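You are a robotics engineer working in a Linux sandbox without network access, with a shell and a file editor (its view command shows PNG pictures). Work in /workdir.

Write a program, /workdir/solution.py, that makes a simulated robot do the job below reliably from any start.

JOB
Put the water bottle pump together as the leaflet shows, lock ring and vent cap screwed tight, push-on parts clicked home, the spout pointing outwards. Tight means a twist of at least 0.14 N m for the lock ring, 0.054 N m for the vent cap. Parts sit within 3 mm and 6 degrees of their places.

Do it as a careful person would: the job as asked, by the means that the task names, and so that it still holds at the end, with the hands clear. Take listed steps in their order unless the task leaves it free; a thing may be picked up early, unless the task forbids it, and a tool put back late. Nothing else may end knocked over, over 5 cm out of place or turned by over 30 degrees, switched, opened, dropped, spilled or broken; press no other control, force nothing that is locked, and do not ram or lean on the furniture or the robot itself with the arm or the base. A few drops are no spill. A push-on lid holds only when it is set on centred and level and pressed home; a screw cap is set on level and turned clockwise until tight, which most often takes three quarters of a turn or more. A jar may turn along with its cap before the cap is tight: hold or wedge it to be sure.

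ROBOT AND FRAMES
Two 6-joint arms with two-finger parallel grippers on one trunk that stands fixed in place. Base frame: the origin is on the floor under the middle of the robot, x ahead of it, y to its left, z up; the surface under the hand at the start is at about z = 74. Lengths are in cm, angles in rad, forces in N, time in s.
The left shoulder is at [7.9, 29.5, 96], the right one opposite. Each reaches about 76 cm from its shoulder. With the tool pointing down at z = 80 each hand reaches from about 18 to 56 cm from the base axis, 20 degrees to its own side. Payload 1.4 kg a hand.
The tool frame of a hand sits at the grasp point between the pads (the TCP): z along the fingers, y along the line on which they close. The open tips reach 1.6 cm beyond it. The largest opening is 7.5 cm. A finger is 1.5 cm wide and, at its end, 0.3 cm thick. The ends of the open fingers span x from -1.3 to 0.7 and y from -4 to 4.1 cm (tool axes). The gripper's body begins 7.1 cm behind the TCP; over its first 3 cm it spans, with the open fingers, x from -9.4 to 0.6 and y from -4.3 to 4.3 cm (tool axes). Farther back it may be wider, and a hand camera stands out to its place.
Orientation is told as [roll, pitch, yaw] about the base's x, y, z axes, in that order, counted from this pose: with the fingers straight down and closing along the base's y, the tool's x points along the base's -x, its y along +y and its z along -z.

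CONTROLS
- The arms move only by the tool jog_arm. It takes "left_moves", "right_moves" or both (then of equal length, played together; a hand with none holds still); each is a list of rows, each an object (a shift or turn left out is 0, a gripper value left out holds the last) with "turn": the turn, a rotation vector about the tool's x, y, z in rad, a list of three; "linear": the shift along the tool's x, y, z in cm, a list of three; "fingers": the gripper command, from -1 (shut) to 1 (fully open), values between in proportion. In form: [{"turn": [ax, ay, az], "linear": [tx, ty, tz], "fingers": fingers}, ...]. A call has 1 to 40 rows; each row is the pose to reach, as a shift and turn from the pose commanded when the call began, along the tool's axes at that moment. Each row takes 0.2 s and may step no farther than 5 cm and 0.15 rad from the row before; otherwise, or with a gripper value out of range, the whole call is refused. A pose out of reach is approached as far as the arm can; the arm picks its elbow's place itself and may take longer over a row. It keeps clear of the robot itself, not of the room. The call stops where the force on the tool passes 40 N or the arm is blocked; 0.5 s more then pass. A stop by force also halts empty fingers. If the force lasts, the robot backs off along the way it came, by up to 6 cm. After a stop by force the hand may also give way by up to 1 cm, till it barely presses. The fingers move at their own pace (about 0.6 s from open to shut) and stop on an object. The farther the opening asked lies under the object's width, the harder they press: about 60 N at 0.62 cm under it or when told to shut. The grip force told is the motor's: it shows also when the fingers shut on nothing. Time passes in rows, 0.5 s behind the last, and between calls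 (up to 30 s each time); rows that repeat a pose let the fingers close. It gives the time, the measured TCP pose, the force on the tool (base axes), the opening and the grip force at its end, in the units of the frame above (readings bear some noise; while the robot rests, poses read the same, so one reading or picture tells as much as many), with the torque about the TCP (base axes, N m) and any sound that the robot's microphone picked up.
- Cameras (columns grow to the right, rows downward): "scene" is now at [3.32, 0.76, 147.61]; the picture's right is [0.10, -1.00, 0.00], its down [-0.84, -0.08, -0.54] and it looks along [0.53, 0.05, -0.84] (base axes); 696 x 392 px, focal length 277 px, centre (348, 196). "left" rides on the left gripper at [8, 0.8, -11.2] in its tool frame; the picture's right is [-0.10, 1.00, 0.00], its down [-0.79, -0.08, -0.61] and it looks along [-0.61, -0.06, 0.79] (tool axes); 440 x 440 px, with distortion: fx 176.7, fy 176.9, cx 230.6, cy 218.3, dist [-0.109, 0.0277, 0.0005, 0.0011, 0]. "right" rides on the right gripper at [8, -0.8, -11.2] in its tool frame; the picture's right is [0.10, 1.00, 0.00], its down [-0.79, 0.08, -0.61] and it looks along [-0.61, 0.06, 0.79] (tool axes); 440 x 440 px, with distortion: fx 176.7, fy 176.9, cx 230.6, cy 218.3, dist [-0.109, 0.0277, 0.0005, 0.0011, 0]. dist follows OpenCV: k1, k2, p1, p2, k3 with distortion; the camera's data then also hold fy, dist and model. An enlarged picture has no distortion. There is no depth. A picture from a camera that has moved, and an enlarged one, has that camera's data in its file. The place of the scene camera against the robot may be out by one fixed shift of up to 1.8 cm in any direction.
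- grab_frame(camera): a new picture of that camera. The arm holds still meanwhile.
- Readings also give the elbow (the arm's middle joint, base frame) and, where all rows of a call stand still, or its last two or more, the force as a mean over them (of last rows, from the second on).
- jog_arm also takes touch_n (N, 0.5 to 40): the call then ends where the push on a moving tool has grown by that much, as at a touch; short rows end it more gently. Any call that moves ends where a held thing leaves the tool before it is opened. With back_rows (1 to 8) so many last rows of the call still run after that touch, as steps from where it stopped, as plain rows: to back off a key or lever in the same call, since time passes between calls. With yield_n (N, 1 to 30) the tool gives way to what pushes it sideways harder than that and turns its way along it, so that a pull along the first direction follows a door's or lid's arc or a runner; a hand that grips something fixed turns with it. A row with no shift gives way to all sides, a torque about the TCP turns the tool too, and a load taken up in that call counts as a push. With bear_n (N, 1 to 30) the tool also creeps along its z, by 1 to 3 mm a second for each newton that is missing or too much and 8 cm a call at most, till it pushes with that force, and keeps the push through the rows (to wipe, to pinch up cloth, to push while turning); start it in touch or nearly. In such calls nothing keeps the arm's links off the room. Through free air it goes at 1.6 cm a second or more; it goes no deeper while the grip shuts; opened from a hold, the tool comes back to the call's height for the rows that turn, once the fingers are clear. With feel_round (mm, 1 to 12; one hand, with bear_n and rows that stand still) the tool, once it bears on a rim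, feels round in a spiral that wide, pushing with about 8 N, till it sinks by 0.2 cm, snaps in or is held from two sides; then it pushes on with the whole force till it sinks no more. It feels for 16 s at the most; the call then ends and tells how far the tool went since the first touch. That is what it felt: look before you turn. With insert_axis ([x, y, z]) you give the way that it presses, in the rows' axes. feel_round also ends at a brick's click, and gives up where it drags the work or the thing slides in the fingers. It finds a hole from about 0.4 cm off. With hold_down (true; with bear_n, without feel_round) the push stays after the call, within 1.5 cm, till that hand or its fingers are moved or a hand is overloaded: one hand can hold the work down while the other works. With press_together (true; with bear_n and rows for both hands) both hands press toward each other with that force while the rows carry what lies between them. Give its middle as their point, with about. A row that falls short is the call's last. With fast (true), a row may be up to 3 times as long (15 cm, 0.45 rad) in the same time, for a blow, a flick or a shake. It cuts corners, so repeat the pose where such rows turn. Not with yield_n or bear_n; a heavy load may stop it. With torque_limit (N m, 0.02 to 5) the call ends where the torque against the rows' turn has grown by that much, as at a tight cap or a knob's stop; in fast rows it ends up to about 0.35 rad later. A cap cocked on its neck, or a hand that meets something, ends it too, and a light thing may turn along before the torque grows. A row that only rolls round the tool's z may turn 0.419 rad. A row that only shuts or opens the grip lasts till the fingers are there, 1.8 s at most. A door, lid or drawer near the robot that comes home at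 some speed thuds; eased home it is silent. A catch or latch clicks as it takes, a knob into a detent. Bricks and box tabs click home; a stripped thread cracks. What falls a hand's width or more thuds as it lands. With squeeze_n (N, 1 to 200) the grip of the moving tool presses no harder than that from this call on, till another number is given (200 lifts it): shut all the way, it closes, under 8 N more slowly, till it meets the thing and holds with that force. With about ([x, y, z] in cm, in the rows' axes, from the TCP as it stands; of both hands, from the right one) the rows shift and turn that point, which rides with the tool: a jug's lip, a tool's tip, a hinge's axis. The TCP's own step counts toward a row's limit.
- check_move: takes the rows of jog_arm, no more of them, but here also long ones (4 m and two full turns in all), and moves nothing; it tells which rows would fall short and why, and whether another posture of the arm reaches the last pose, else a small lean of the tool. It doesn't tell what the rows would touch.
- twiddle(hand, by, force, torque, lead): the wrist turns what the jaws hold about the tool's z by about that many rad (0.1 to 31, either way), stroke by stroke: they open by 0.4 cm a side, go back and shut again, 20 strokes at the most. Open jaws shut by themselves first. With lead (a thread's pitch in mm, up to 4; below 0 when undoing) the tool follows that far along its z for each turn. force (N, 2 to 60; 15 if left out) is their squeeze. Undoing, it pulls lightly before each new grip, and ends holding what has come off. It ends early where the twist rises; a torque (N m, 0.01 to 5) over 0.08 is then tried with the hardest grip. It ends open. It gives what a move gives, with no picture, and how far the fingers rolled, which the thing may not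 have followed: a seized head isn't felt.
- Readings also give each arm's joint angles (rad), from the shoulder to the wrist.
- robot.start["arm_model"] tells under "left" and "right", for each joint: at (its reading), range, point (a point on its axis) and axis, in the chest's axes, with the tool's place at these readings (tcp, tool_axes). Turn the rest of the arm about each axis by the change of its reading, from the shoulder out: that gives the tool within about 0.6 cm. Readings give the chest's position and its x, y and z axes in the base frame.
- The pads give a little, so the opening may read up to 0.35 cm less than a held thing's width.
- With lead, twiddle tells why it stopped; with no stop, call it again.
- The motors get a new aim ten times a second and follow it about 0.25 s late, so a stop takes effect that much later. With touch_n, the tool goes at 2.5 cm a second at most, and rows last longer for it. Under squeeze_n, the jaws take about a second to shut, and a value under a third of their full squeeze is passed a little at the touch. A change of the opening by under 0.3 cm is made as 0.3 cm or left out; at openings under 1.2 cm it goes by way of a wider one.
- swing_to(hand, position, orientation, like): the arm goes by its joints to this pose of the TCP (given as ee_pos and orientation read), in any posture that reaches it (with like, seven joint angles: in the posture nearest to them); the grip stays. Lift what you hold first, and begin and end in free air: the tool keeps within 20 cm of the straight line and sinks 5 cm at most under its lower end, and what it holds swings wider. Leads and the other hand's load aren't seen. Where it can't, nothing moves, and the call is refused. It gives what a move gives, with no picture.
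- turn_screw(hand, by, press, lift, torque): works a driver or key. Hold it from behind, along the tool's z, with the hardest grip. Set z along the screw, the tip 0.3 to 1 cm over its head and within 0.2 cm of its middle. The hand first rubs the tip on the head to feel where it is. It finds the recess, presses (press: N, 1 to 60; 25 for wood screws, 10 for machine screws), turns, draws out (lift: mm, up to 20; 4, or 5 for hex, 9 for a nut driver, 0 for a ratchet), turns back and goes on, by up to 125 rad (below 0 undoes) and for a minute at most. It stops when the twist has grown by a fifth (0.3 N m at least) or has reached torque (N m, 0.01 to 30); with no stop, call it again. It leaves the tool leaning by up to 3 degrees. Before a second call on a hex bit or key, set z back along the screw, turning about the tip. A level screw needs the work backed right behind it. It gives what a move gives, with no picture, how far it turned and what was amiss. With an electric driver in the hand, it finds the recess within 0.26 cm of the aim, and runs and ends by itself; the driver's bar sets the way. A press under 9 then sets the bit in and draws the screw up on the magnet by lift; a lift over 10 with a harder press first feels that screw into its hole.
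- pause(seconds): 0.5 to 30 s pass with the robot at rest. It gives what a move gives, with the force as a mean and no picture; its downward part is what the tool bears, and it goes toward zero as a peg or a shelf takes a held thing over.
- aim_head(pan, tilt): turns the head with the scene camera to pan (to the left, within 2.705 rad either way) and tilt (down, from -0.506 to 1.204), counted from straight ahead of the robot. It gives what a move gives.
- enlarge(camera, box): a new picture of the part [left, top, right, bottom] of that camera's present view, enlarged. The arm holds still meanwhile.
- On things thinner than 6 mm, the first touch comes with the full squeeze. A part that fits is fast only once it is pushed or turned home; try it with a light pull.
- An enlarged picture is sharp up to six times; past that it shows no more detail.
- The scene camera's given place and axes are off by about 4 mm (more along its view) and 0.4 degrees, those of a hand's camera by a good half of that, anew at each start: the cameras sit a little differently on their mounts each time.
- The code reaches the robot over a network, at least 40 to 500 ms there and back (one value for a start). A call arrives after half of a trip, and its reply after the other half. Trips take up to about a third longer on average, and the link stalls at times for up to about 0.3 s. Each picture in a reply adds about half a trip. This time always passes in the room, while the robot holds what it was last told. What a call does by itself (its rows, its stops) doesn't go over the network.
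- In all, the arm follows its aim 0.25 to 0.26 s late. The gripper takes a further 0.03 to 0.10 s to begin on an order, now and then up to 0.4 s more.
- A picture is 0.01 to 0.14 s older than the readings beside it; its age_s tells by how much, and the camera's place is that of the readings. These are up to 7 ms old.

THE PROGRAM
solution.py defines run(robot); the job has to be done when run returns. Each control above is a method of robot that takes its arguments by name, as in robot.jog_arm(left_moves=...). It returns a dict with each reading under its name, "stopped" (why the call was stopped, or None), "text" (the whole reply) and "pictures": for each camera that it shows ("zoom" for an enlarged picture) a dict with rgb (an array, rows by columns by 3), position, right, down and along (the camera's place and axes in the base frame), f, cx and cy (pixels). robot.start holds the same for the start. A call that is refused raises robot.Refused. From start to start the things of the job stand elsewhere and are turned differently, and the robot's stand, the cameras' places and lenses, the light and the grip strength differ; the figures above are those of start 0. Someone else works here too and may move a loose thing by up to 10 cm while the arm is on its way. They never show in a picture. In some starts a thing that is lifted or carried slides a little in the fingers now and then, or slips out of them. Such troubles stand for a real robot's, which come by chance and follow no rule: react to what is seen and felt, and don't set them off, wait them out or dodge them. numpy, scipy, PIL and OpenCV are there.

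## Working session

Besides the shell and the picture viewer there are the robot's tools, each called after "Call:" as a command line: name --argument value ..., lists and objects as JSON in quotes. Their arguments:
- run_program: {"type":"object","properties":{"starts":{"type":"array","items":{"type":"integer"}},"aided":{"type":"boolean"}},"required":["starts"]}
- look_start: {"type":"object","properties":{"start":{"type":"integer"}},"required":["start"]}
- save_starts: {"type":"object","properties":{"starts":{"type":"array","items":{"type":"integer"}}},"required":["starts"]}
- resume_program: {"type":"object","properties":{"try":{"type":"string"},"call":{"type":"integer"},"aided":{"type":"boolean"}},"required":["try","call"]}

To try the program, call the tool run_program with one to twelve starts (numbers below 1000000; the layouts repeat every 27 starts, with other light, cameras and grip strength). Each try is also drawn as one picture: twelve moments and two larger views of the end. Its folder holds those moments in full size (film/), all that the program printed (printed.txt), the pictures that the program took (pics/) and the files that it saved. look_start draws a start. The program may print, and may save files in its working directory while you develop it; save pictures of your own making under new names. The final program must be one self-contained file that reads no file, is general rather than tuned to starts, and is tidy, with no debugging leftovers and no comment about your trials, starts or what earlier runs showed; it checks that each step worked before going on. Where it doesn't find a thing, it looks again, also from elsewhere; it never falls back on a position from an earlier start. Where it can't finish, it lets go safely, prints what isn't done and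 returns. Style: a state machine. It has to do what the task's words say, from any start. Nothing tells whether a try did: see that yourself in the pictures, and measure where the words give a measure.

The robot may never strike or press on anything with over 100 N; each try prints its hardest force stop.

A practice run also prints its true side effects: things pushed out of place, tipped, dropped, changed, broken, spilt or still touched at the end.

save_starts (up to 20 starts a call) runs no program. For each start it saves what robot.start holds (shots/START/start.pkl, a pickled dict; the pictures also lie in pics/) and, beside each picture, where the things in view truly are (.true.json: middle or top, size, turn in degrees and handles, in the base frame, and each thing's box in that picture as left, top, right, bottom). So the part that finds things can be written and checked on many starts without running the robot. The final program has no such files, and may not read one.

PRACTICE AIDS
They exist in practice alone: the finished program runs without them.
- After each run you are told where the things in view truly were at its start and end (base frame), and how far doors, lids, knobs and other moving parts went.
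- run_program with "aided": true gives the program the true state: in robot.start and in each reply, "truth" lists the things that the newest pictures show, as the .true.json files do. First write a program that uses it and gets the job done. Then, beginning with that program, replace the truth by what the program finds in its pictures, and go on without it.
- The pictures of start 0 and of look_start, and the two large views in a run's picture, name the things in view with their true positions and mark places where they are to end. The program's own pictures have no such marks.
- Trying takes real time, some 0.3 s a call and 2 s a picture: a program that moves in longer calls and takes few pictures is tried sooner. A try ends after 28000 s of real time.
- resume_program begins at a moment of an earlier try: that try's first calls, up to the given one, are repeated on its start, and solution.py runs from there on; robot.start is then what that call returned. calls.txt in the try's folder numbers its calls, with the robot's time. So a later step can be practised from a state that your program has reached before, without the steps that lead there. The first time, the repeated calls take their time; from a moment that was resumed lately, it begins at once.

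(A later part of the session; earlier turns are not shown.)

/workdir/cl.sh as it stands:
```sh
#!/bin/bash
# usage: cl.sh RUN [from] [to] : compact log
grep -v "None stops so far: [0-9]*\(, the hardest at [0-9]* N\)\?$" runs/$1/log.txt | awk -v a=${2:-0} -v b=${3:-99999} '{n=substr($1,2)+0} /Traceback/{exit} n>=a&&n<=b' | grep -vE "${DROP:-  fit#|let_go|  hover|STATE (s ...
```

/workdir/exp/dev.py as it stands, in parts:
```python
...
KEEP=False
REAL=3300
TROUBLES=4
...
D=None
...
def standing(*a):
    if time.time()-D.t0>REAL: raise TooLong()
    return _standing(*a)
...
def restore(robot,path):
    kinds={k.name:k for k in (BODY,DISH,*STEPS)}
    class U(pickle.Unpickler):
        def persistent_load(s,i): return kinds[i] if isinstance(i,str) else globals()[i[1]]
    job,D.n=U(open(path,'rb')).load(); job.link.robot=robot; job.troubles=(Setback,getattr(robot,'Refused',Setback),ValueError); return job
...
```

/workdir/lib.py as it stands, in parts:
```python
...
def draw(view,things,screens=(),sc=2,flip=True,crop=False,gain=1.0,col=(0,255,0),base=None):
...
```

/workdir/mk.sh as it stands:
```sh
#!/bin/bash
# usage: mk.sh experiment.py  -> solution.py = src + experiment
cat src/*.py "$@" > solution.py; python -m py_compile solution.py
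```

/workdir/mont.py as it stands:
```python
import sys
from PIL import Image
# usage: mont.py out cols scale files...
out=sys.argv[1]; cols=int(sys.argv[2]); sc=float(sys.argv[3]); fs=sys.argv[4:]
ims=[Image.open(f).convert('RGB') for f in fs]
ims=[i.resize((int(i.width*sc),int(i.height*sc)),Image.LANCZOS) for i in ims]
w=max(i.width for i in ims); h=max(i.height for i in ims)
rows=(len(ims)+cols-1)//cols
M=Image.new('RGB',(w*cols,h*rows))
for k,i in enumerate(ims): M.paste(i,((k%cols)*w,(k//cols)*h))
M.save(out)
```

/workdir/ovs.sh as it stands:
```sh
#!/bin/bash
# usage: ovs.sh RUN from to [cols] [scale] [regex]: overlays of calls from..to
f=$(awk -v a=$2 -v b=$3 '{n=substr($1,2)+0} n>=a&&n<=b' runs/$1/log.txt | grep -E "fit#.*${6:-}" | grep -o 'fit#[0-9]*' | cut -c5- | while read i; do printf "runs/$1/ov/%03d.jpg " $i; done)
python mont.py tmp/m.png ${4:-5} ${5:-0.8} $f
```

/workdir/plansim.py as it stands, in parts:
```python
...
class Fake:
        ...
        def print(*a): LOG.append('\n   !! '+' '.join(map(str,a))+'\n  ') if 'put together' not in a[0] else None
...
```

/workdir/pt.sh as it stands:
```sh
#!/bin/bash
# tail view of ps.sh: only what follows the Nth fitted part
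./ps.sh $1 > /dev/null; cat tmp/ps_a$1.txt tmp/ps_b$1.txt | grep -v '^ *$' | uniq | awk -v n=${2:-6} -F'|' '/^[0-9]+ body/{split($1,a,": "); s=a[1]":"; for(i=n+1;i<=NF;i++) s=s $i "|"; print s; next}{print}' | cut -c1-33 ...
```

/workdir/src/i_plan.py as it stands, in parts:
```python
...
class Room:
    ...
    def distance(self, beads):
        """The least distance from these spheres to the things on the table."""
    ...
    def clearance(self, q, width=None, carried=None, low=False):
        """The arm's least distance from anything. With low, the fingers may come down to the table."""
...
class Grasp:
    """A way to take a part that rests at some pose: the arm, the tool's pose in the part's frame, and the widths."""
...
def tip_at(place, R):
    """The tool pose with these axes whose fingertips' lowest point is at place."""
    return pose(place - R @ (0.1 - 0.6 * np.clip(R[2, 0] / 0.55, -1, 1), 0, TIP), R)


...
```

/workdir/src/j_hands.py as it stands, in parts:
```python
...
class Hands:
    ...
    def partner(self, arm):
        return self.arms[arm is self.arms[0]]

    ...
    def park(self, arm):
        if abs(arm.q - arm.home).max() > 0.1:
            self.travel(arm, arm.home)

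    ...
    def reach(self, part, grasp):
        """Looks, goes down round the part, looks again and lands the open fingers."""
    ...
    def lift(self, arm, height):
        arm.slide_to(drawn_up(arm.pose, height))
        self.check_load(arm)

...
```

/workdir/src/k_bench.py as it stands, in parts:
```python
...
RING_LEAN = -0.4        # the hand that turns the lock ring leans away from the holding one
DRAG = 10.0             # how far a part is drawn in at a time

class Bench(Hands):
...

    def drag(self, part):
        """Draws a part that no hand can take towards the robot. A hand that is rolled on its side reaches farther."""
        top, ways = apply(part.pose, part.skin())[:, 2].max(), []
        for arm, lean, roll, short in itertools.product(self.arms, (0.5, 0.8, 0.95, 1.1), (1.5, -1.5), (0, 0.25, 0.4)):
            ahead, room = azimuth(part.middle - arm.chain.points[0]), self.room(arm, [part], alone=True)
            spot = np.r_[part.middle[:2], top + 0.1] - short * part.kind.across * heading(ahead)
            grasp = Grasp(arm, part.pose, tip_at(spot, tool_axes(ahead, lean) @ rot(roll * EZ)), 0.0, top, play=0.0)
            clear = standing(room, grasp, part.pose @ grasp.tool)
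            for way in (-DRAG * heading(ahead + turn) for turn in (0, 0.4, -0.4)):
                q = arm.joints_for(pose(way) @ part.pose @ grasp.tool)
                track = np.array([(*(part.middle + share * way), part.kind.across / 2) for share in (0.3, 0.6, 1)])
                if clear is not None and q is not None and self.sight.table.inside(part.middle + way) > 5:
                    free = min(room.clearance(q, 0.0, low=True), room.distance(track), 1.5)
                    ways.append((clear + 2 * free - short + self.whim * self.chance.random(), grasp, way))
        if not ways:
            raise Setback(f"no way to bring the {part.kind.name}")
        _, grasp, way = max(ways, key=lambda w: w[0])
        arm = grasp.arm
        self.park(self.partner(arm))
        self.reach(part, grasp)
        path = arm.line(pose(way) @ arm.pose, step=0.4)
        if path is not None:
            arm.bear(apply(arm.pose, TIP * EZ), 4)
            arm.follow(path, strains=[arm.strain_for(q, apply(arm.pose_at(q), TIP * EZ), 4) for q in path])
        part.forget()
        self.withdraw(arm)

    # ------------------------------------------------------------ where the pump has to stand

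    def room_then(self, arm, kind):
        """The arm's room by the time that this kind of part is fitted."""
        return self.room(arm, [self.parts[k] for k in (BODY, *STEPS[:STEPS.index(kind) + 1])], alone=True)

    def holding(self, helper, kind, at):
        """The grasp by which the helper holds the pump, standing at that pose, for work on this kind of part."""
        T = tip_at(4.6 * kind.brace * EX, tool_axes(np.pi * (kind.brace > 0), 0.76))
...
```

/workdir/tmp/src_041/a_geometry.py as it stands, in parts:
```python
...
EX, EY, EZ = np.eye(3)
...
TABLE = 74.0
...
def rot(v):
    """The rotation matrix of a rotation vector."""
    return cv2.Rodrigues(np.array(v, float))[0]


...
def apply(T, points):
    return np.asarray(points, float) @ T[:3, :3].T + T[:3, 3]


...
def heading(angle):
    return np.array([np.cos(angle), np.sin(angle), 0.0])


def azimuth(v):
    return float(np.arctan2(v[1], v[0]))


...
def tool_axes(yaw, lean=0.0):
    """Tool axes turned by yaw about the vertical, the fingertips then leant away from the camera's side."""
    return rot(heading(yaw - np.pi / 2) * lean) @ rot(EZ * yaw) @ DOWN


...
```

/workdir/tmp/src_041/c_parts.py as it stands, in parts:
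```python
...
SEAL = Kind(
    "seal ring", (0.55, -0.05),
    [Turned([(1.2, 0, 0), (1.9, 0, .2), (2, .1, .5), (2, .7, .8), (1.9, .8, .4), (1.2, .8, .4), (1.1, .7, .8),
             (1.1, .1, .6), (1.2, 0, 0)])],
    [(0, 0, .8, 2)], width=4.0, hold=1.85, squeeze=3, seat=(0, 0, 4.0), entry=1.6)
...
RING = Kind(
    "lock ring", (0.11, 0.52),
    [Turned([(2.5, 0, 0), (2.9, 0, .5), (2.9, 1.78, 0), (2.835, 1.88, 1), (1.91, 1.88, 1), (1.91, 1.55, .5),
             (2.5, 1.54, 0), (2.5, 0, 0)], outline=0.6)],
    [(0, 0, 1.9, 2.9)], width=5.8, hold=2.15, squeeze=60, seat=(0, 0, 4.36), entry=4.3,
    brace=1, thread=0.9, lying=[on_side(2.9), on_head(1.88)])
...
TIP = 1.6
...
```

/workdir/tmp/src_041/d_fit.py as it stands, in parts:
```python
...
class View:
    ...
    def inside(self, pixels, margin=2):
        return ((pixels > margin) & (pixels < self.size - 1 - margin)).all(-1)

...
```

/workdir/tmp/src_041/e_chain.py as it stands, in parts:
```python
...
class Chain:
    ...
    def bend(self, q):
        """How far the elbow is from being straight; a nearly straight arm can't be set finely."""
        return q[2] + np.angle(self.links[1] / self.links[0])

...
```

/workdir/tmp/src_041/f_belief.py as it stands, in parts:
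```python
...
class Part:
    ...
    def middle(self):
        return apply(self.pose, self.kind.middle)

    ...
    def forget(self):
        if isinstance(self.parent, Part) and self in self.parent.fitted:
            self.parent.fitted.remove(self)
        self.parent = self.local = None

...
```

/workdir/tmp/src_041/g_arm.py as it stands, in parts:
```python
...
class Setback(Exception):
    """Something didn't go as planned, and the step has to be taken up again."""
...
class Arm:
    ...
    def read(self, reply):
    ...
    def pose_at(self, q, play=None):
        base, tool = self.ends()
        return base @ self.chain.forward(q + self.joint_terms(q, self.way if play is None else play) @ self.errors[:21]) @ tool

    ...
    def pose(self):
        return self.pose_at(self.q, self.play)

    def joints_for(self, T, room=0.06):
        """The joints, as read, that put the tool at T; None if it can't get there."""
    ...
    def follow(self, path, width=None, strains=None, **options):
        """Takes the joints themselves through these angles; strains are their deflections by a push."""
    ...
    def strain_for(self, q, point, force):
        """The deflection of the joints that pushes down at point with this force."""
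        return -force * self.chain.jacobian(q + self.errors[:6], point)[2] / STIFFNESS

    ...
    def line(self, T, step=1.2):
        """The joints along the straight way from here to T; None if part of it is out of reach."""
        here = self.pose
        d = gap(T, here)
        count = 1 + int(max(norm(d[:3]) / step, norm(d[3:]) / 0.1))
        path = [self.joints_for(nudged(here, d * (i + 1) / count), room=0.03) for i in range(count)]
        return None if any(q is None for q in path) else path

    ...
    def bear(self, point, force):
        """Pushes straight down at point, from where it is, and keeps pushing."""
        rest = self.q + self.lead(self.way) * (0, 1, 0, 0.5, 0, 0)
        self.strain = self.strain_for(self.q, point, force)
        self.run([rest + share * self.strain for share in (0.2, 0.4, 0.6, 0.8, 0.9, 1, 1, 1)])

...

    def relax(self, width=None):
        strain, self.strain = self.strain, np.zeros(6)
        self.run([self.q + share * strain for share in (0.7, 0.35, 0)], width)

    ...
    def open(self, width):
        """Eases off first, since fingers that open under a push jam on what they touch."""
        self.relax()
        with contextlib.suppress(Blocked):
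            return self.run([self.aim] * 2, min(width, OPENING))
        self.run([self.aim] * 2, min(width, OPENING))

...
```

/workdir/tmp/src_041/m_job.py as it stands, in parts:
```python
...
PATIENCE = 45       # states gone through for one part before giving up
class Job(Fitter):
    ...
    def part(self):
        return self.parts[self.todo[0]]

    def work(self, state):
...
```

```bash
cd /workdir && R=$(ls runs | tail -1); DROP=" s [a-z ]+ 0\.[6-9]" ./cl.sh $R 30 110; ./ovs.sh $R 36 75 5 0.9 " [lr] "
```

```text
31 fit#23 r lock ring 0.84 191 [ 0.08 -0.11  0.12] [0.6 0.5 2.8]
33 fit#24 r lock ring 0.85 191 [0.05 0.13 0.06] [-0.  -0.2 -0.2]
35 fit#25 r valve cage 0.81 122 [ 0.24 -0.09 -0.11] [ 0.1 -0.  -0.2]
35 fit#26 r press top 0.83 210 [ 0.05  0.11 -0.03] [ 0.2 -0.4  0. ]
35 fit#27 r bellows 0.90 156 [ 0.09  0.03 -0.04] [ 0.2 -0.  -0.3]
37 fit#28 r lock ring 0.85 186 [-0.07  0.13  0.14] [ 0.2 -0.1  0.3]
37 fit#29 r vent cap 0.00 0 [0. 0. 0.] [0. 0. 0.]
39 fit#30 r lock ring 0.86 193 [-0.05 -0.11 -0.06] [0.1 0.2 0.3]
39 fit#31 r vent cap 0.93 38 [ 0.01  0.03 -0.04] [ 0.   0.1 -0. ]
39 calibrate right -> True
39 parts [('ring', [76, 4]), ('dish', [51, 4]), ('ball', [51, 4]), ('cage', [59, -13]), ('ring', [43, -10]), ('cap', [53, -4]), ('top', [52, -19]), ('
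39 STATE survey seal ring
48 STATE fetch seal ring
48 station seal ring -> left right
48 move seal ring 
48 move seal ring 
48 move seal ring 
48 drag seal ring
50 fit#42 l seal ring 0.87 379 [ 0.08  0.47 -0.21] [ 0.3  0.  -0.8]
52 hover l 1 calls; miss [ 0.08  0.08 -0.02] [ 0.3  0.4 -0. ] up 31 lag [  4  29  -6 -10  11   6]
53 fit#43 l seal ring 0.84 568 [-0.13 -0.2  -0.19] [ 0.3  0.2 -0.5]
53 hover l 0 calls; miss [ 0.04 -0.1  -0.02] [ 0.2  0.4 -0.7] up 33 lag [  4  29  -6 -10  11   6]
55 descend [ 0.01  0.06  0.2  -0.15 -0.53  0.63] F [-3.  2.  4.  1. 13. -8.]
61 STATE survey seal ring
70 search seal ring   -> True
70 STATE fetch seal ring
70 station seal ring -> left right
70 move seal ring 
70 move seal ring 
70 move seal ring 
70 drag seal ring
72 fit#54 l seal ring 0.86 421 [0.11 0.01 0.07] [ 0.   0.1 -0. ]
74 hover l 1 calls; miss [ 0.08  0.05 -0.02] [0.2 0.5 0.3] up 31 lag [  4  26  -1 -15  13   7]
75 fit#55 l seal ring 0.84 553 [-0.09  0.06 -0.12] [ 0.4  0.2 -0.9]
75 hover l 0 calls; miss [ 0.05  0.1  -0.01] [ 0.3  0.6 -0.2] up 33 lag [  4  26  -1 -15  13   7]
76 descend [-0.04 -0.19  0.12 -0.29 -0.71  0.08] F [-10.   2.   4.  -2.   1.  -5.]
82 STATE survey seal ring
91 search seal ring   -> True
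91 STATE fetch seal ring
91 station seal ring -> left right
91 move seal ring 
91 move seal ring 
91 move seal ring 
91 drag seal ring
93 fit#66 l seal ring 0.88 419 [ 0.08  0.1  -0.02] [ 0.   0.2 -0. ]
95 hover l 1 calls; miss [ 0.05  0.13 -0.  ] [0.5 0.9 0.1] up 36 lag [  4  30  -1 -11  13   6]
96 fit#67 l seal ring 0.84 555 [-0.06 -0.09 -0.02] [ 0.3  0.1 -0.1]
96 hover l 0 calls; miss [ 0.02  0.06 -0.  ] [0.5 1.  0. ] up 37 lag [  4  30  -1 -11  13   6]
98 descend [ 0.05 -0.11  0.18 -0.53 -1.12 -0.05] F [ -8.   3.   5.   1.   5. -11.]
104 STATE survey seal ring
```

View /workdir/tmp/m.png

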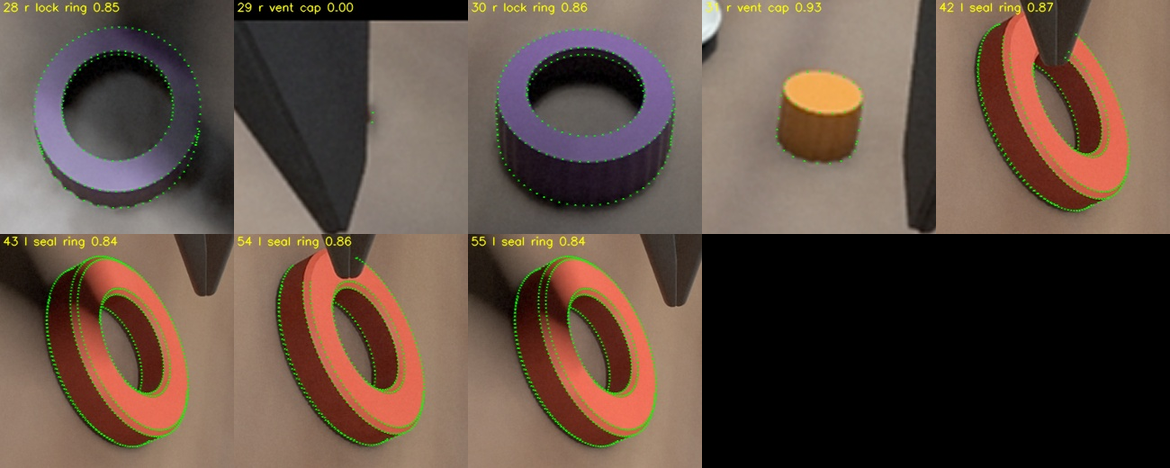

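```bash
cd /workdir && grep -n "TROUBLE" runs/045_start13/log.txt | cut -c1-260; python - <<'E'
import pickle,numpy as np
np.set_printoptions(precision=2,suppress=True,linewidth=200)
R=pickle.load(open('/workdir/runs/045_start13/rec.pkl','rb'))
for n,name,k,r,a in R:
    T=a[0][2]; tip=T[:3,3]+1.6*T[:3,2]
    if 49<=n<=61 or 74<=n<=81: print(n,name,'tip',tip,'z',T[:3,2],r['left_width'],r['left_ft_force'],((a[0][0]-a[0][1])*1000).round(),a[0][1])
E
python mont.py tmp/m.png 2 1.2 runs/045_start13/film/0[1-4]*
```

```text
140:[123 155] TROUBLE Blocked('the left arm stopped in row 4 (left hand): the force on the tool passed its limit at 40 N (the readings are from after the stop); the commanded pose is now the measured one') run < follow < drag < bring < fetch
211:[189 243] TROUBLE Blocked('the left arm stopped in row 4 (left hand): the force on the tool passed its limit at 40 N (the readings are from after the stop); the commanded pose is now the measured one') run < follow < drag < bring < fetch
49 jog_arm tip [71.98  5.33 76.84] z [ 0.74 -0.28 -0.62] 0.0 [-14.1, 4.1, 3.8] [  0.  32. -43. -40. -16.  33.] [0.28 1.29 0.94 0.02 1.47 1.45]
51 jog_arm tip [74.71  5.   76.25] z [ 0.76 -0.28 -0.58] 0.0 [-17.0, 4.5, 3.5] [ -5.  29. -11.  17.  20.  14.] [0.27 1.46 0.66 0.09 1.48 1.46]
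52 jog_arm tip [75.31  4.91 77.08] z [ 0.79 -0.28 -0.55] 0.0 [-6.1, 2.0, 2.6] [  4.  29.  -6. -10.  11.   6.] [0.27 1.46 0.66 0.05 1.48 1.47]
54 jog_arm tip [74.87  5.15 75.14] z [ 0.77 -0.28 -0.57] 0.0 [-4.9, 1.1, 4.0] [ 4. 32. -5. -9. 12.  5.] [0.27 1.49 0.66 0.05 1.48 1.47]
55 jog_arm tip [74.86  5.14 75.11] z [ 0.77 -0.28 -0.57] 0.0 [-3.2, 1.8, 4.5] [  4.  37.  -4. -10.  11.   7.] [0.27 1.49 0.66 0.05 1.48 1.46]
56 jog_arm tip [74.94  5.25 75.04] z [ 0.77 -0.28 -0.57] 0.0 [-4.1, 1.8, 7.6] [  2.  62.  19.  70.  13. -11.] [0.27 1.49 0.66 0.05 1.48 1.46]
57 jog_arm tip [65.18  8.5  74.06] z [ 0.77 -0.28 -0.58] 0.0 [9.8, -3.4, -3.3] [ -7. -16.  43.  61. -14. -19.] [ 0.26  1.08  1.58 -0.46  1.47  1.45]
58 jog_arm tip [65.21  8.6  74.1 ] z [ 0.77 -0.27 -0.58] 0.0 [-0.2, 0.5, 0.8] [-0. -0.  0.  2. -1. -1.] [ 0.26  1.08  1.58 -0.46  1.47  1.45]
59 jog_arm tip [65.2   8.62 74.06] z [ 0.77 -0.27 -0.58] 0.0 [-1.2, 0.7, 1.3] [ 0. -0.  1. -0.  0.  0.] [ 0.26  1.08  1.58 -0.46  1.47  1.45]
60 jog_arm tip [65.64  8.46 74.77] z [ 0.78 -0.28 -0.56] 1.2 [-0.1, 0.1, 0.2] [ 0.  0.  1. 24.  5. -4.] [ 0.26  1.08  1.58 -0.49  1.47  1.45]
61 jog_arm tip [63.84  8.81 77.35] z [ 0.78 -0.29 -0.56] 1.2 [6.7, -3.3, -5.6] [ -1. -37.  19.  27. -19.  13.] [ 0.26  0.96  1.71 -0.49  1.47  1.46]
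74 jog_arm tip [75.36  4.85 77.13] z [ 0.78 -0.29 -0.55] 0.0 [-13.3, 3.6, 4.6] [  4.  26.  -1. -15.  13.   7.] [0.27 1.46 0.65 0.04 1.47 1.46]
76 jog_arm tip [74.77  4.92 75.03] z [ 0.77 -0.28 -0.57] 0.0 [-9.7, 2.5, 4.3] [ 3. 31. -1. -8. 10.  8.] [0.27 1.49 0.65 0.04 1.48 1.46]
77 jog_arm tip [74.87  4.98 75.1 ] z [ 0.77 -0.29 -0.57] 0.0 [-12.5, 3.6, 9.6] [  2.  64.  17.  69.  13. -12.] [0.27 1.49 0.66 0.04 1.47 1.46]
78 jog_arm tip [65.15  8.31 74.02] z [ 0.77 -0.28 -0.58] 0.0 [9.1, -3.7, -3.0] [ -6. -14.  43.  58. -14. -21.] [ 0.26  1.09  1.58 -0.47  1.47  1.45]
79 jog_arm tip [65.16  8.39 74.07] z [ 0.77 -0.28 -0.57] 0.0 [-0.2, -0.3, -0.4] [-0. -1. -0.  5.  2. -1.] [ 0.26  1.09  1.58 -0.47  1.47  1.45]
80 jog_arm tip [65.13  8.35 74.03] z [ 0.77 -0.28 -0.58] 0.0 [-0.3, 0.3, -0.3] [-1. -0.  1. -1. -0. -0.] [ 0.26  1.09  1.58 -0.47  1.47  1.45]
81 jog_arm tip [65.6   8.22 74.79] z [ 0.78 -0.29 -0.55] 1.19 [0.1, -0.5, -0.2] [-0.  1.  1. 24.  2. -3.] [ 0.26  1.09  1.58 -0.5   1.46  1.45]
```

View /workdir/tmp/m.png

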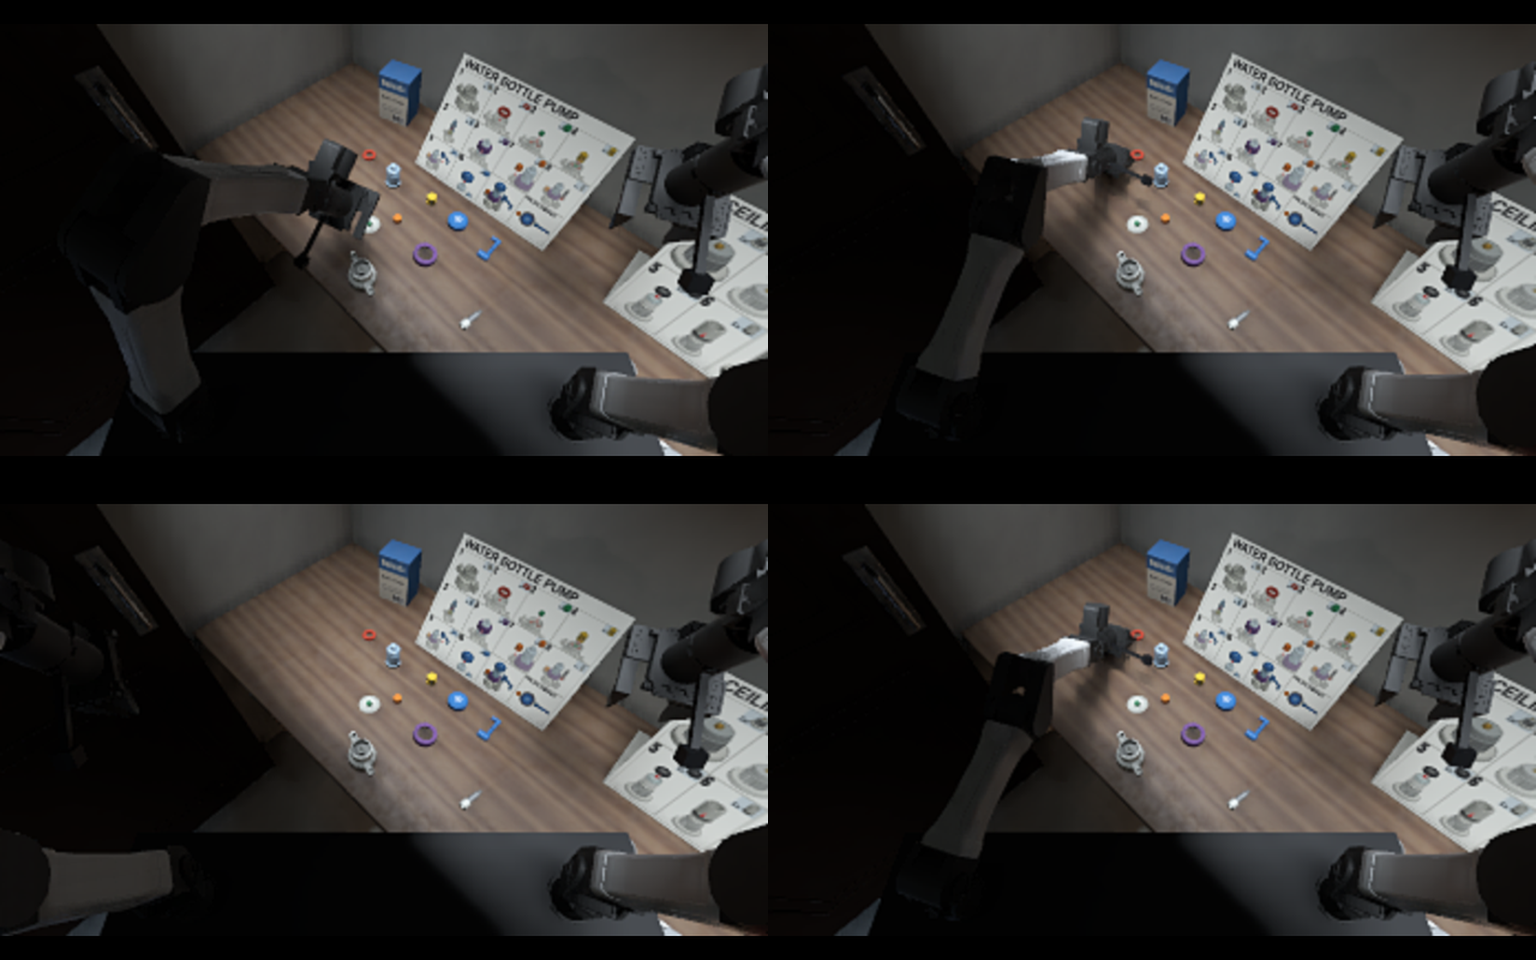

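```bash
cd /workdir && python - <<'E'
import re
f='/workdir/src/k_bench.py'; s=open(f).read()
a=s.index('    def drag(self, part):'); b=s.index('    # ------------------------------------------------------------ where the pump has to stand')
s=s[:a]+'''    def drag(self, part):
        """Hooks the shut fingertips into or behind a low part that no hand can take, and draws it towards the robot.

        The hand is rolled on its side, since it reaches farther so."""
        skin, ways = apply(part.pose, part.skin()), []
        top = skin[:, 2].max()
        for arm, lean, roll in itertools.product(self.arms, (0.5, 0.8, 0.9, 1.0, 1.07), (1.5, -1.5, 1.7, -1.7)):
            ahead, room = azimuth(part.middle - arm.chain.points[0]), self.room(arm, [part], alone=True)
            past = -0.1 if part.kind in (SEAL, RING) else ((skin - part.middle) @ heading(ahead)).max() + 0.8
            spot = np.r_[part.middle[:2], top - 0.1] + past * heading(ahead)
            grasp = Grasp(arm, part.pose, tip_at(spot, tool_axes(ahead, lean) @ rot(roll * EZ)), 0.0, top, play=0.0)
            clear = standing(room, grasp, part.pose @ grasp.tool)
            for way in (-DRAG * heading(ahead + turn) for turn in (0, 0.4, -0.4) if clear is not None):
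                q = arm.joints_for(pose(way) @ part.pose @ grasp.tool)
                track = np.array([(*(part.middle + share * way), part.kind.across / 2) for share in (0.3, 0.6, 1)])
                if q is not None and self.sight.table.inside(part.middle + way) > 5:
                    free = min(room.clearance(q, 0.0, low=True), room.distance(track), 0.7)
                    ways.append((clear + 2 * free + self.whim * self.chance.random(), grasp, way))
        if not ways or top > TABLE + 3:
            raise Setback(f"no way to bring the {part.kind.name}")
        _, grasp, way = max(ways, key=lambda w: w[0])
        arm = grasp.arm
        self.park(self.partner(arm))
        self.reach(part, grasp)
        part.forget()
        arm.draw(way, 3.0)
        self.lift(arm, grasp.rise)

'''+s[b:]
s=s.replace("DRAG = 10.0   ","DRAG = 9.0    ")
open(f,'w').write(s)
f='/workdir/src/g_arm.py'; s=open(f).read()
s=s.replace('''    def relax(self, width=None):
''','''    def draw(self, shift, force):
        """Pushes down with the fingertips and slides them slowly by shift."""
        path = self.line(pose(shift) @ self.pose, step=0.15)
        if path is None:
            raise Setback(f"the {self.side} arm can't go straight there")
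        self.bear(apply(self.pose, TIP * EZ), force)
        self.follow(path, strains=[self.strain_for(q, apply(self.pose_at(q), TIP * EZ), force) for q in path])
        self.relax()

    def relax(self, width=None):
''')
open(f,'w').write(s)
E
cat > tmp/t.py <<'E'
exec(open('/workdir/off.py').read())
H=restore(None,'/workdir/runs/045_start13/cp/48_fetch.pkl'); part=H.parts[SEAL]; arm=H.arms[0]
ahead=azimuth(part.middle-arm.chain.points[0]); room=H.room(arm,[part],alone=True); top=74.8
for lean in (.9,1,1.07,1.15):
  for roll in (1.5,-1.5,1.7,-1.7):
    T=tip_at(np.r_[part.middle[:2],top-.1]-.1*heading(ahead),tool_axes(ahead,lean)@rot(roll*EZ)); g=Grasp(arm,part.pose,T,0,top,play=0)
    q=arm.joints_for(T,0)
    print(lean,roll,standing(room,g,T),None if q is None else (round(arm.chain.bend(q),2),round(room.clearance(q,0,low=True),2)))
E
python tmp/t.py
cat > exp/e32.py <<'E'
def main(robot):
    H=restore(robot,'/workdir/runs/045_start13/cp/48_fetch.pkl'); D.job=H
    del H.todo[1:]; H.visits=PATIENCE-7
    H.work(H.fetch)
E
./mk.sh exp/dev.py exp/e32.py
```

```text
0.9 1.5 None None
0.9 -1.5 None None
0.9 1.7 None None
0.9 -1.7 None None
1 1.5 None None
1 -1.5 None None
1 1.7 None (np.float64(0.16), np.float64(-1.06))
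1 -1.7 None (np.float64(0.19), np.float64(0.87))
1.07 1.5 None (np.float64(0.28), np.float64(-1.43))
1.07 -1.5 0.6669964083506197 (np.float64(0.29), np.float64(1.14))
1.07 1.7 None (np.float64(0.35), np.float64(-0.95))
1.07 -1.7 None (np.float64(0.36), np.float64(0.18))
1.15 1.5 None (np.float64(0.42), np.float64(-1.34))
1.15 -1.5 None (np.float64(0.42), np.float64(0.39))
1.15 1.7 None (np.float64(0.45), np.float64(-1.17))
1.15 -1.7 None (np.float64(0.46), np.float64(-0.6))
```

Call:
resume_program --try "045_start13" --call 48

```text
start 13: the program ran to its end; ended at 161 s after 76 calls; force stops 0; side effects: none; picture: runs/046_start13/film.png
truly, at the start (base frame, cm): pump body middle [35.9, 4.8, 76.9], turned 26.0 degrees; seal ring middle [75.5, 4.1, 74.4], turned -150.0 degrees; valve ball middle [50.7, 3.5, 75.2], turned -138.0 degrees; bellows middle [65.0, -2.8, 77.6], turned -64.0 degrees; valve cage middle [58.4, -13.0, 75.3], turned -39.0 degrees; lock ring middle [41.7, -10.2, 74.9], turned -63.0 degrees; vent cap middle [52.4, -3.8, 74.8], turned 30.0 degrees; riser pipe middle [26.0, -19.5, 74.8], turned -127.0 degrees; spout middle [43.6, -26.3, 74.8], turned -43.0 degrees; press top middle [51.5, -19.2, 75.0], turned -6.0 degrees; leaflet middle [64.7, -31.0, 87.3], turned -135.0 degrees; reflector middle [15.6, -48.1, 75.2], turned -135.0 degrees; small dish middle [50.7, 3.5, 74.5], turned -138.0 degrees; back door middle [32.9, 85.4, 101.9], turned to 91.0 degrees (shut 0.0, open 92.0)
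truly, at the end (base frame, cm): pump body middle [35.9, 4.8, 76.9], turned 26.0 degrees; seal ring middle [31.2, -23.9, 74.4], turned 88.0 degrees; valve ball middle [50.7, 3.5, 75.2], turned -138.0 degrees; bellows middle [65.0, -2.8, 77.6], turned -64.0 degrees; valve cage middle [58.4, -13.0, 75.3], turned -39.0 degrees; lock ring middle [41.7, -10.2, 74.9], turned -63.0 degrees; vent cap middle [52.4, -3.8, 74.8], turned 30.0 degrees; riser pipe middle [26.0, -19.5, 74.8], turned -127.0 degrees; spout middle [43.6, -26.3, 74.8], turned -43.0 degrees; press top middle [51.5, -19.2, 75.0], turned -6.0 degrees; reflector middle [15.6, -48.1, 75.2], turned -135.0 degrees; leaflet middle [21.8, -71.3, 87.3], turned -135.0 degrees; leaflet middle [64.7, -31.0, 87.3], turned -135.0 degrees; spot lamp base middle [-0.7, -48.8, 76.9], turned -135.0 degrees
truly, parts that move: back door turns from 0 (shut) to 92 (open) degrees: 91 at the start, 91 to 91 on the way, 91 at the end
fetch: the seal ring is not where it was
Not done: seal ring
```

```bash
cd /workdir && R=$(ls runs | tail -1); DROP=" s [a-z ]+ 0\.[6-9]" ./cl.sh $R 30 110
```

```text
48 STATE fetch seal ring
48 station seal ring -> left right
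48 move seal ring 
48 move seal ring 
48 move seal ring 
48 drag seal ring
50 fit#1 l seal ring 0.87 423 [ 0.05  0.41 -0.25] [ 0.3 -0.  -1. ]
52 hover l 1 calls; miss [ 0.18  0.01 -0.05] [ 0.2  0.5 -0.1] up 29 lag [  4  29  -8 -15 -11   6]
53 fit#2 l seal ring 0.81 593 [-0.12 -0.11 -0.11] [ 0.3  0.2 -0.6]
58 hover l 5 calls; miss [ 0.08  0.07 -0.02] [ 0.   0.3 -1.1] up 29 lag [  4  25  -2 -16   9   6]
60 descend [-0.08 -0.1   0.06 -0.14 -0.39  1.09] F [-12.   4.   7.   9.  11.  -4.]
65 STATE survey seal ring
74 search seal ring   -> True
74 STATE fetch seal ring
74 station seal ring -> left right
74 move seal ring 
74 take seal ring left 0.78
76 fit#13 l seal ring 0.77 481 [0.08 0.01 0.05] [ 0.1 -0.3 -0.1]
79 hover l 2 calls; miss [ 0.09 -0.07 -0.03] [-0.1 -0.2 -0.3] up 22 lag [  5  25   1 -15 -11  -7]
80 fit#14 l seal ring 0.76 617 [-0.24 -0.12 -0.02] [ 0.2 -0.1 -0.2]
81 hover l 1 calls; miss [0.01 0.12 0.01] [ 0.  -0.2 -0.6] up 22 lag [ 5 24 -1 -5 -9 -7]
83 descend [-0.18 -0.09 -0.29  0.12  0.34  0.58] F [-14.   6.   6.   2.   9.   6.]
85 put_down left 
87 fit#15 l seal ring 0.68 503 [-0.33 -0.65 -0.28] [-1.2  0.7 -0. ]
90 hover l 2 calls; miss [ 0.29 -0.04 -0.09] [ 0.  -0.1  0.3] up 32 lag [ 4 33  2 -5 12  3]
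93 descend [-0.2  -0.07  0.43 -0.3  -0.08 -0.46] F [-3.  4.  8. 17.  2. -7.]
96 STATE survey seal ring
106 STATE fetch seal ring
106 station seal ring -> left right
106 take seal ring right 0.00
108 fit#26 r seal ring 0.74 516 [-0.01 -0.03 -0.06] [ 0.4  0.2 -0. ]
```

```bash
cd /workdir && sed -i 's/itertools.product(self.arms, (0.5, 0.8, 0.9, 1.0, 1.07), (1.5, -1.5, 1.7, -1.7))/itertools.product(self.arms, np.arange(0.6, 1.2, 0.04), (1.4, -1.4, 1.6, -1.6))/' src/k_bench.py && cat > ps.sh <<'E'
#!/bin/bash
# usage: ps.sh seed
export OMP_NUM_THREADS=1 OPENBLAS_NUM_THREADS=1
timeout 1100 python plansim.py $1 $(seq 0 2 26) > tmp/ps_a$1.txt 2>&1 &
timeout 1100 python plansim.py $1 $(seq 1 2 26) > tmp/ps_b$1.txt 2>&1; wait
cat tmp/ps_a$1.txt tmp/ps_b$1.txt | grep -v '^ *$' | uniq | cut -c1-520
E
./pt.sh 0 6
```

```text
0 body(49,1) 25s DONE: body:R ->(37,-16,-72) pipe:L(0.2) ->(31,11,-135) pipe:L pipe:R | spout:L ->(32,5,36) spout:L spout:R | top:R ||
2 body(59,0) 24s DONE: body:R ->(42,-5,-44) pipe:R(0.5) ->(43,13,155) pipe:L pipe:R | spout:L(0.2) spout:R | top:R ||
4 body(49,1) 32s DONE: body:R ->(38,-4,-46) pipe:L ->(39,27,-105) pipe:L pipe:R | spout:R(0.5) ->(50,6,-26) spout:L(0.7) spout:R | top:R(0.6) ->(40,-34,103) top:R ||
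6 body(52,-11) 30s DONE: body:R ->(40,-12,-51) pipe:L(0.7) pipe:R | spout:R(0.8) ->(40,15,-68) spout:L(0.2) spout:R | top:R ||
8 body(39,26) 32s DONE: body:L ->(42,7,46) pipe:L(0.5) ->(26,1,-80) pipe:R(0.7) pipe:L | spout:R(0.2) spout:L | top:R(0.4) ->(28,-2,140) top:L ||
10 body(34,-12) 19s DONE: body:R ->(38,-16,-72) pipe:L(0.5) pipe:R | spout:L(0.2) spout:R | top:R ||
12 body(37,-14) 32s DONE: body:R ->(42,-8,-46) pipe:R ->(37,9,147) pipe:L(0.2) pipe:R | spout:R(0.8) ->(35,16,-66) spout:L(0.2) spout:R | top:R(0.4) ->(38,-36,62) top:R ||
14 body(52,6) 43s DONE: body:R ->(37,3,46) pipe:L(0.5) ->(38,-22,-123) pipe:R pipe:L | spout:R ->(34,-20,96) spout:R spout:L | top:L(0.6) ->(38,24,106) top:L ||
16 body(53,-15) 46s DONE: body:R ->(36,-3,-48) pipe:R(0.5) ->(37,15,154) pipe:L pipe:R | spout:R(0.5) ->(36,13,-25) spout:L spout:R | top:R ||
18 body(55,5) 26s DONE: body:L ->(38,3,46) pipe:R pipe:L | spout:R(0.2) spout:L | top:L ||
20 body(30,49) 17s DONE: body:L ->(44,18,68) pipe:L(0.5) ->(53,2,-145) pipe:R(0.5) pipe:L | spout:L(0.9) ->(56,1,109) spout:R(0.5) spout:L | top:L ||
22 body(53,-5) 18s DONE: body:L ->(38,16,72) pipe:R pipe:L | spout:R(0.7) spout:L | top:L ||
24 body(26,-15) 72s DONE: body:R(0.4) ->(36,12,71) pipe:R(0.5) ->(33,-11,133) pipe:R pipe:L | spout:R(0.5) spout:L | top:L ||
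26 body(56,18) 36s DONE: body:L ->(38,15,72) pipe:R pipe:L | spout:R ->(34,-12,112) spout:R(0.2) spout:L | top:L ||
1 body(45,-16) 26s DONE: body:R ->(42,-18,-70) pipe:L pipe:R | spout:L(0.2) spout:R | top:R(0.4) ->(40,-36,34) top:R ||
3 body(57,-11) 32s DONE: body:L ->(40,-4,-45) pipe:R(0.7) ->(38,14,76) pipe:L(0.2) pipe:R | spout:R(0.5) ->(36,13,-25) spout:L spout:R | top:L(0.8) ->(48,-22,-21) top:R ||
5 body(42,-12) 32s DONE: body:R ->(39,-12,-51) pipe:L(0.2) pipe:R | spout:L(0.2) spout:R | top:R ||
7 body(39,2) 28s DONE: body:L ->(38,2,45) pipe:R(0.5) pipe:L | spout:R(0.5) spout:L | top:L ||
9 body(51,-16) 36s DONE: body:R ->(42,-8,-46) pipe:L(0.5) ->(36,14,74) pipe:L(0.2) pipe:R | spout:R ->(36,12,-32) spout:L(0.2) spout:R | top:R ||
11 body(34,-19) 25s DONE: body:R ->(40,-12,-51) pipe:L(0.2) pipe:R | spout:L(0.5) spout:R | top:R ||
13 body(35,4) 46s DONE: body:L ->(36,-3,-48) pipe:R(0.7) ->(42,14,114) pipe:L pipe:R | spout:R(0.5) ->(40,11,-25) spout:L spout:R | top:R ||
15 body(53,1) 32s DONE: body:L ->(42,16,69) pipe:R(0.5) pipe:L | spout:R ->(40,-31,-80) spout:R(0.2) spout:L | top:R(0.8) ->(40,-8,-66) top:L ||
17 body(46,30) 36s DONE: body:L ->(40,-6,-46) pipe:L(0.5) pipe:R | spout:R(0.5) ->(42,10,-26) spout:L(0.2) spout:R | top:R ||
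19 body(51,0) 45s DONE: body:R ->(38,6,48) pipe:R(0.2) pipe:L | spout:R(0.5) ->(33,-16,-52) spout:R(0.2) spout:L | top:L ||
21 body(60,31) 37s DONE: body:L ->(40,5,46) pipe:L ->(45,-3,-146) pipe:R(0.2) pipe:L | spout:R(0.2) spout:L | top:L(0.8) ->(38,36,-101) top:L ||
23 body(49,-4) 28s DONE: body:R ->(40,3,45) pipe:R(0.2) pipe:L | spout:R spout:L | top:L(0.8) ->(38,24,-151) top:L ||
25 body(49,41) 15s DONE: body:L ->(44,18,68) pipe:L(0.9) ->(55,3,-104) pipe:R(0.7) pipe:L | spout:L(0.7) ->(38,30,81) spout:L(0.5) ->(53,2,-5) spout:R(0.7) spout:L | top:L(0.8) ->(40,36,166) top:L ||
```

```bash
cd /workdir && sed -i 's/^REAL=3300/REAL=4800/' exp/dev.py && ./mk.sh exp/dev.py
```

```text
(no output)
```

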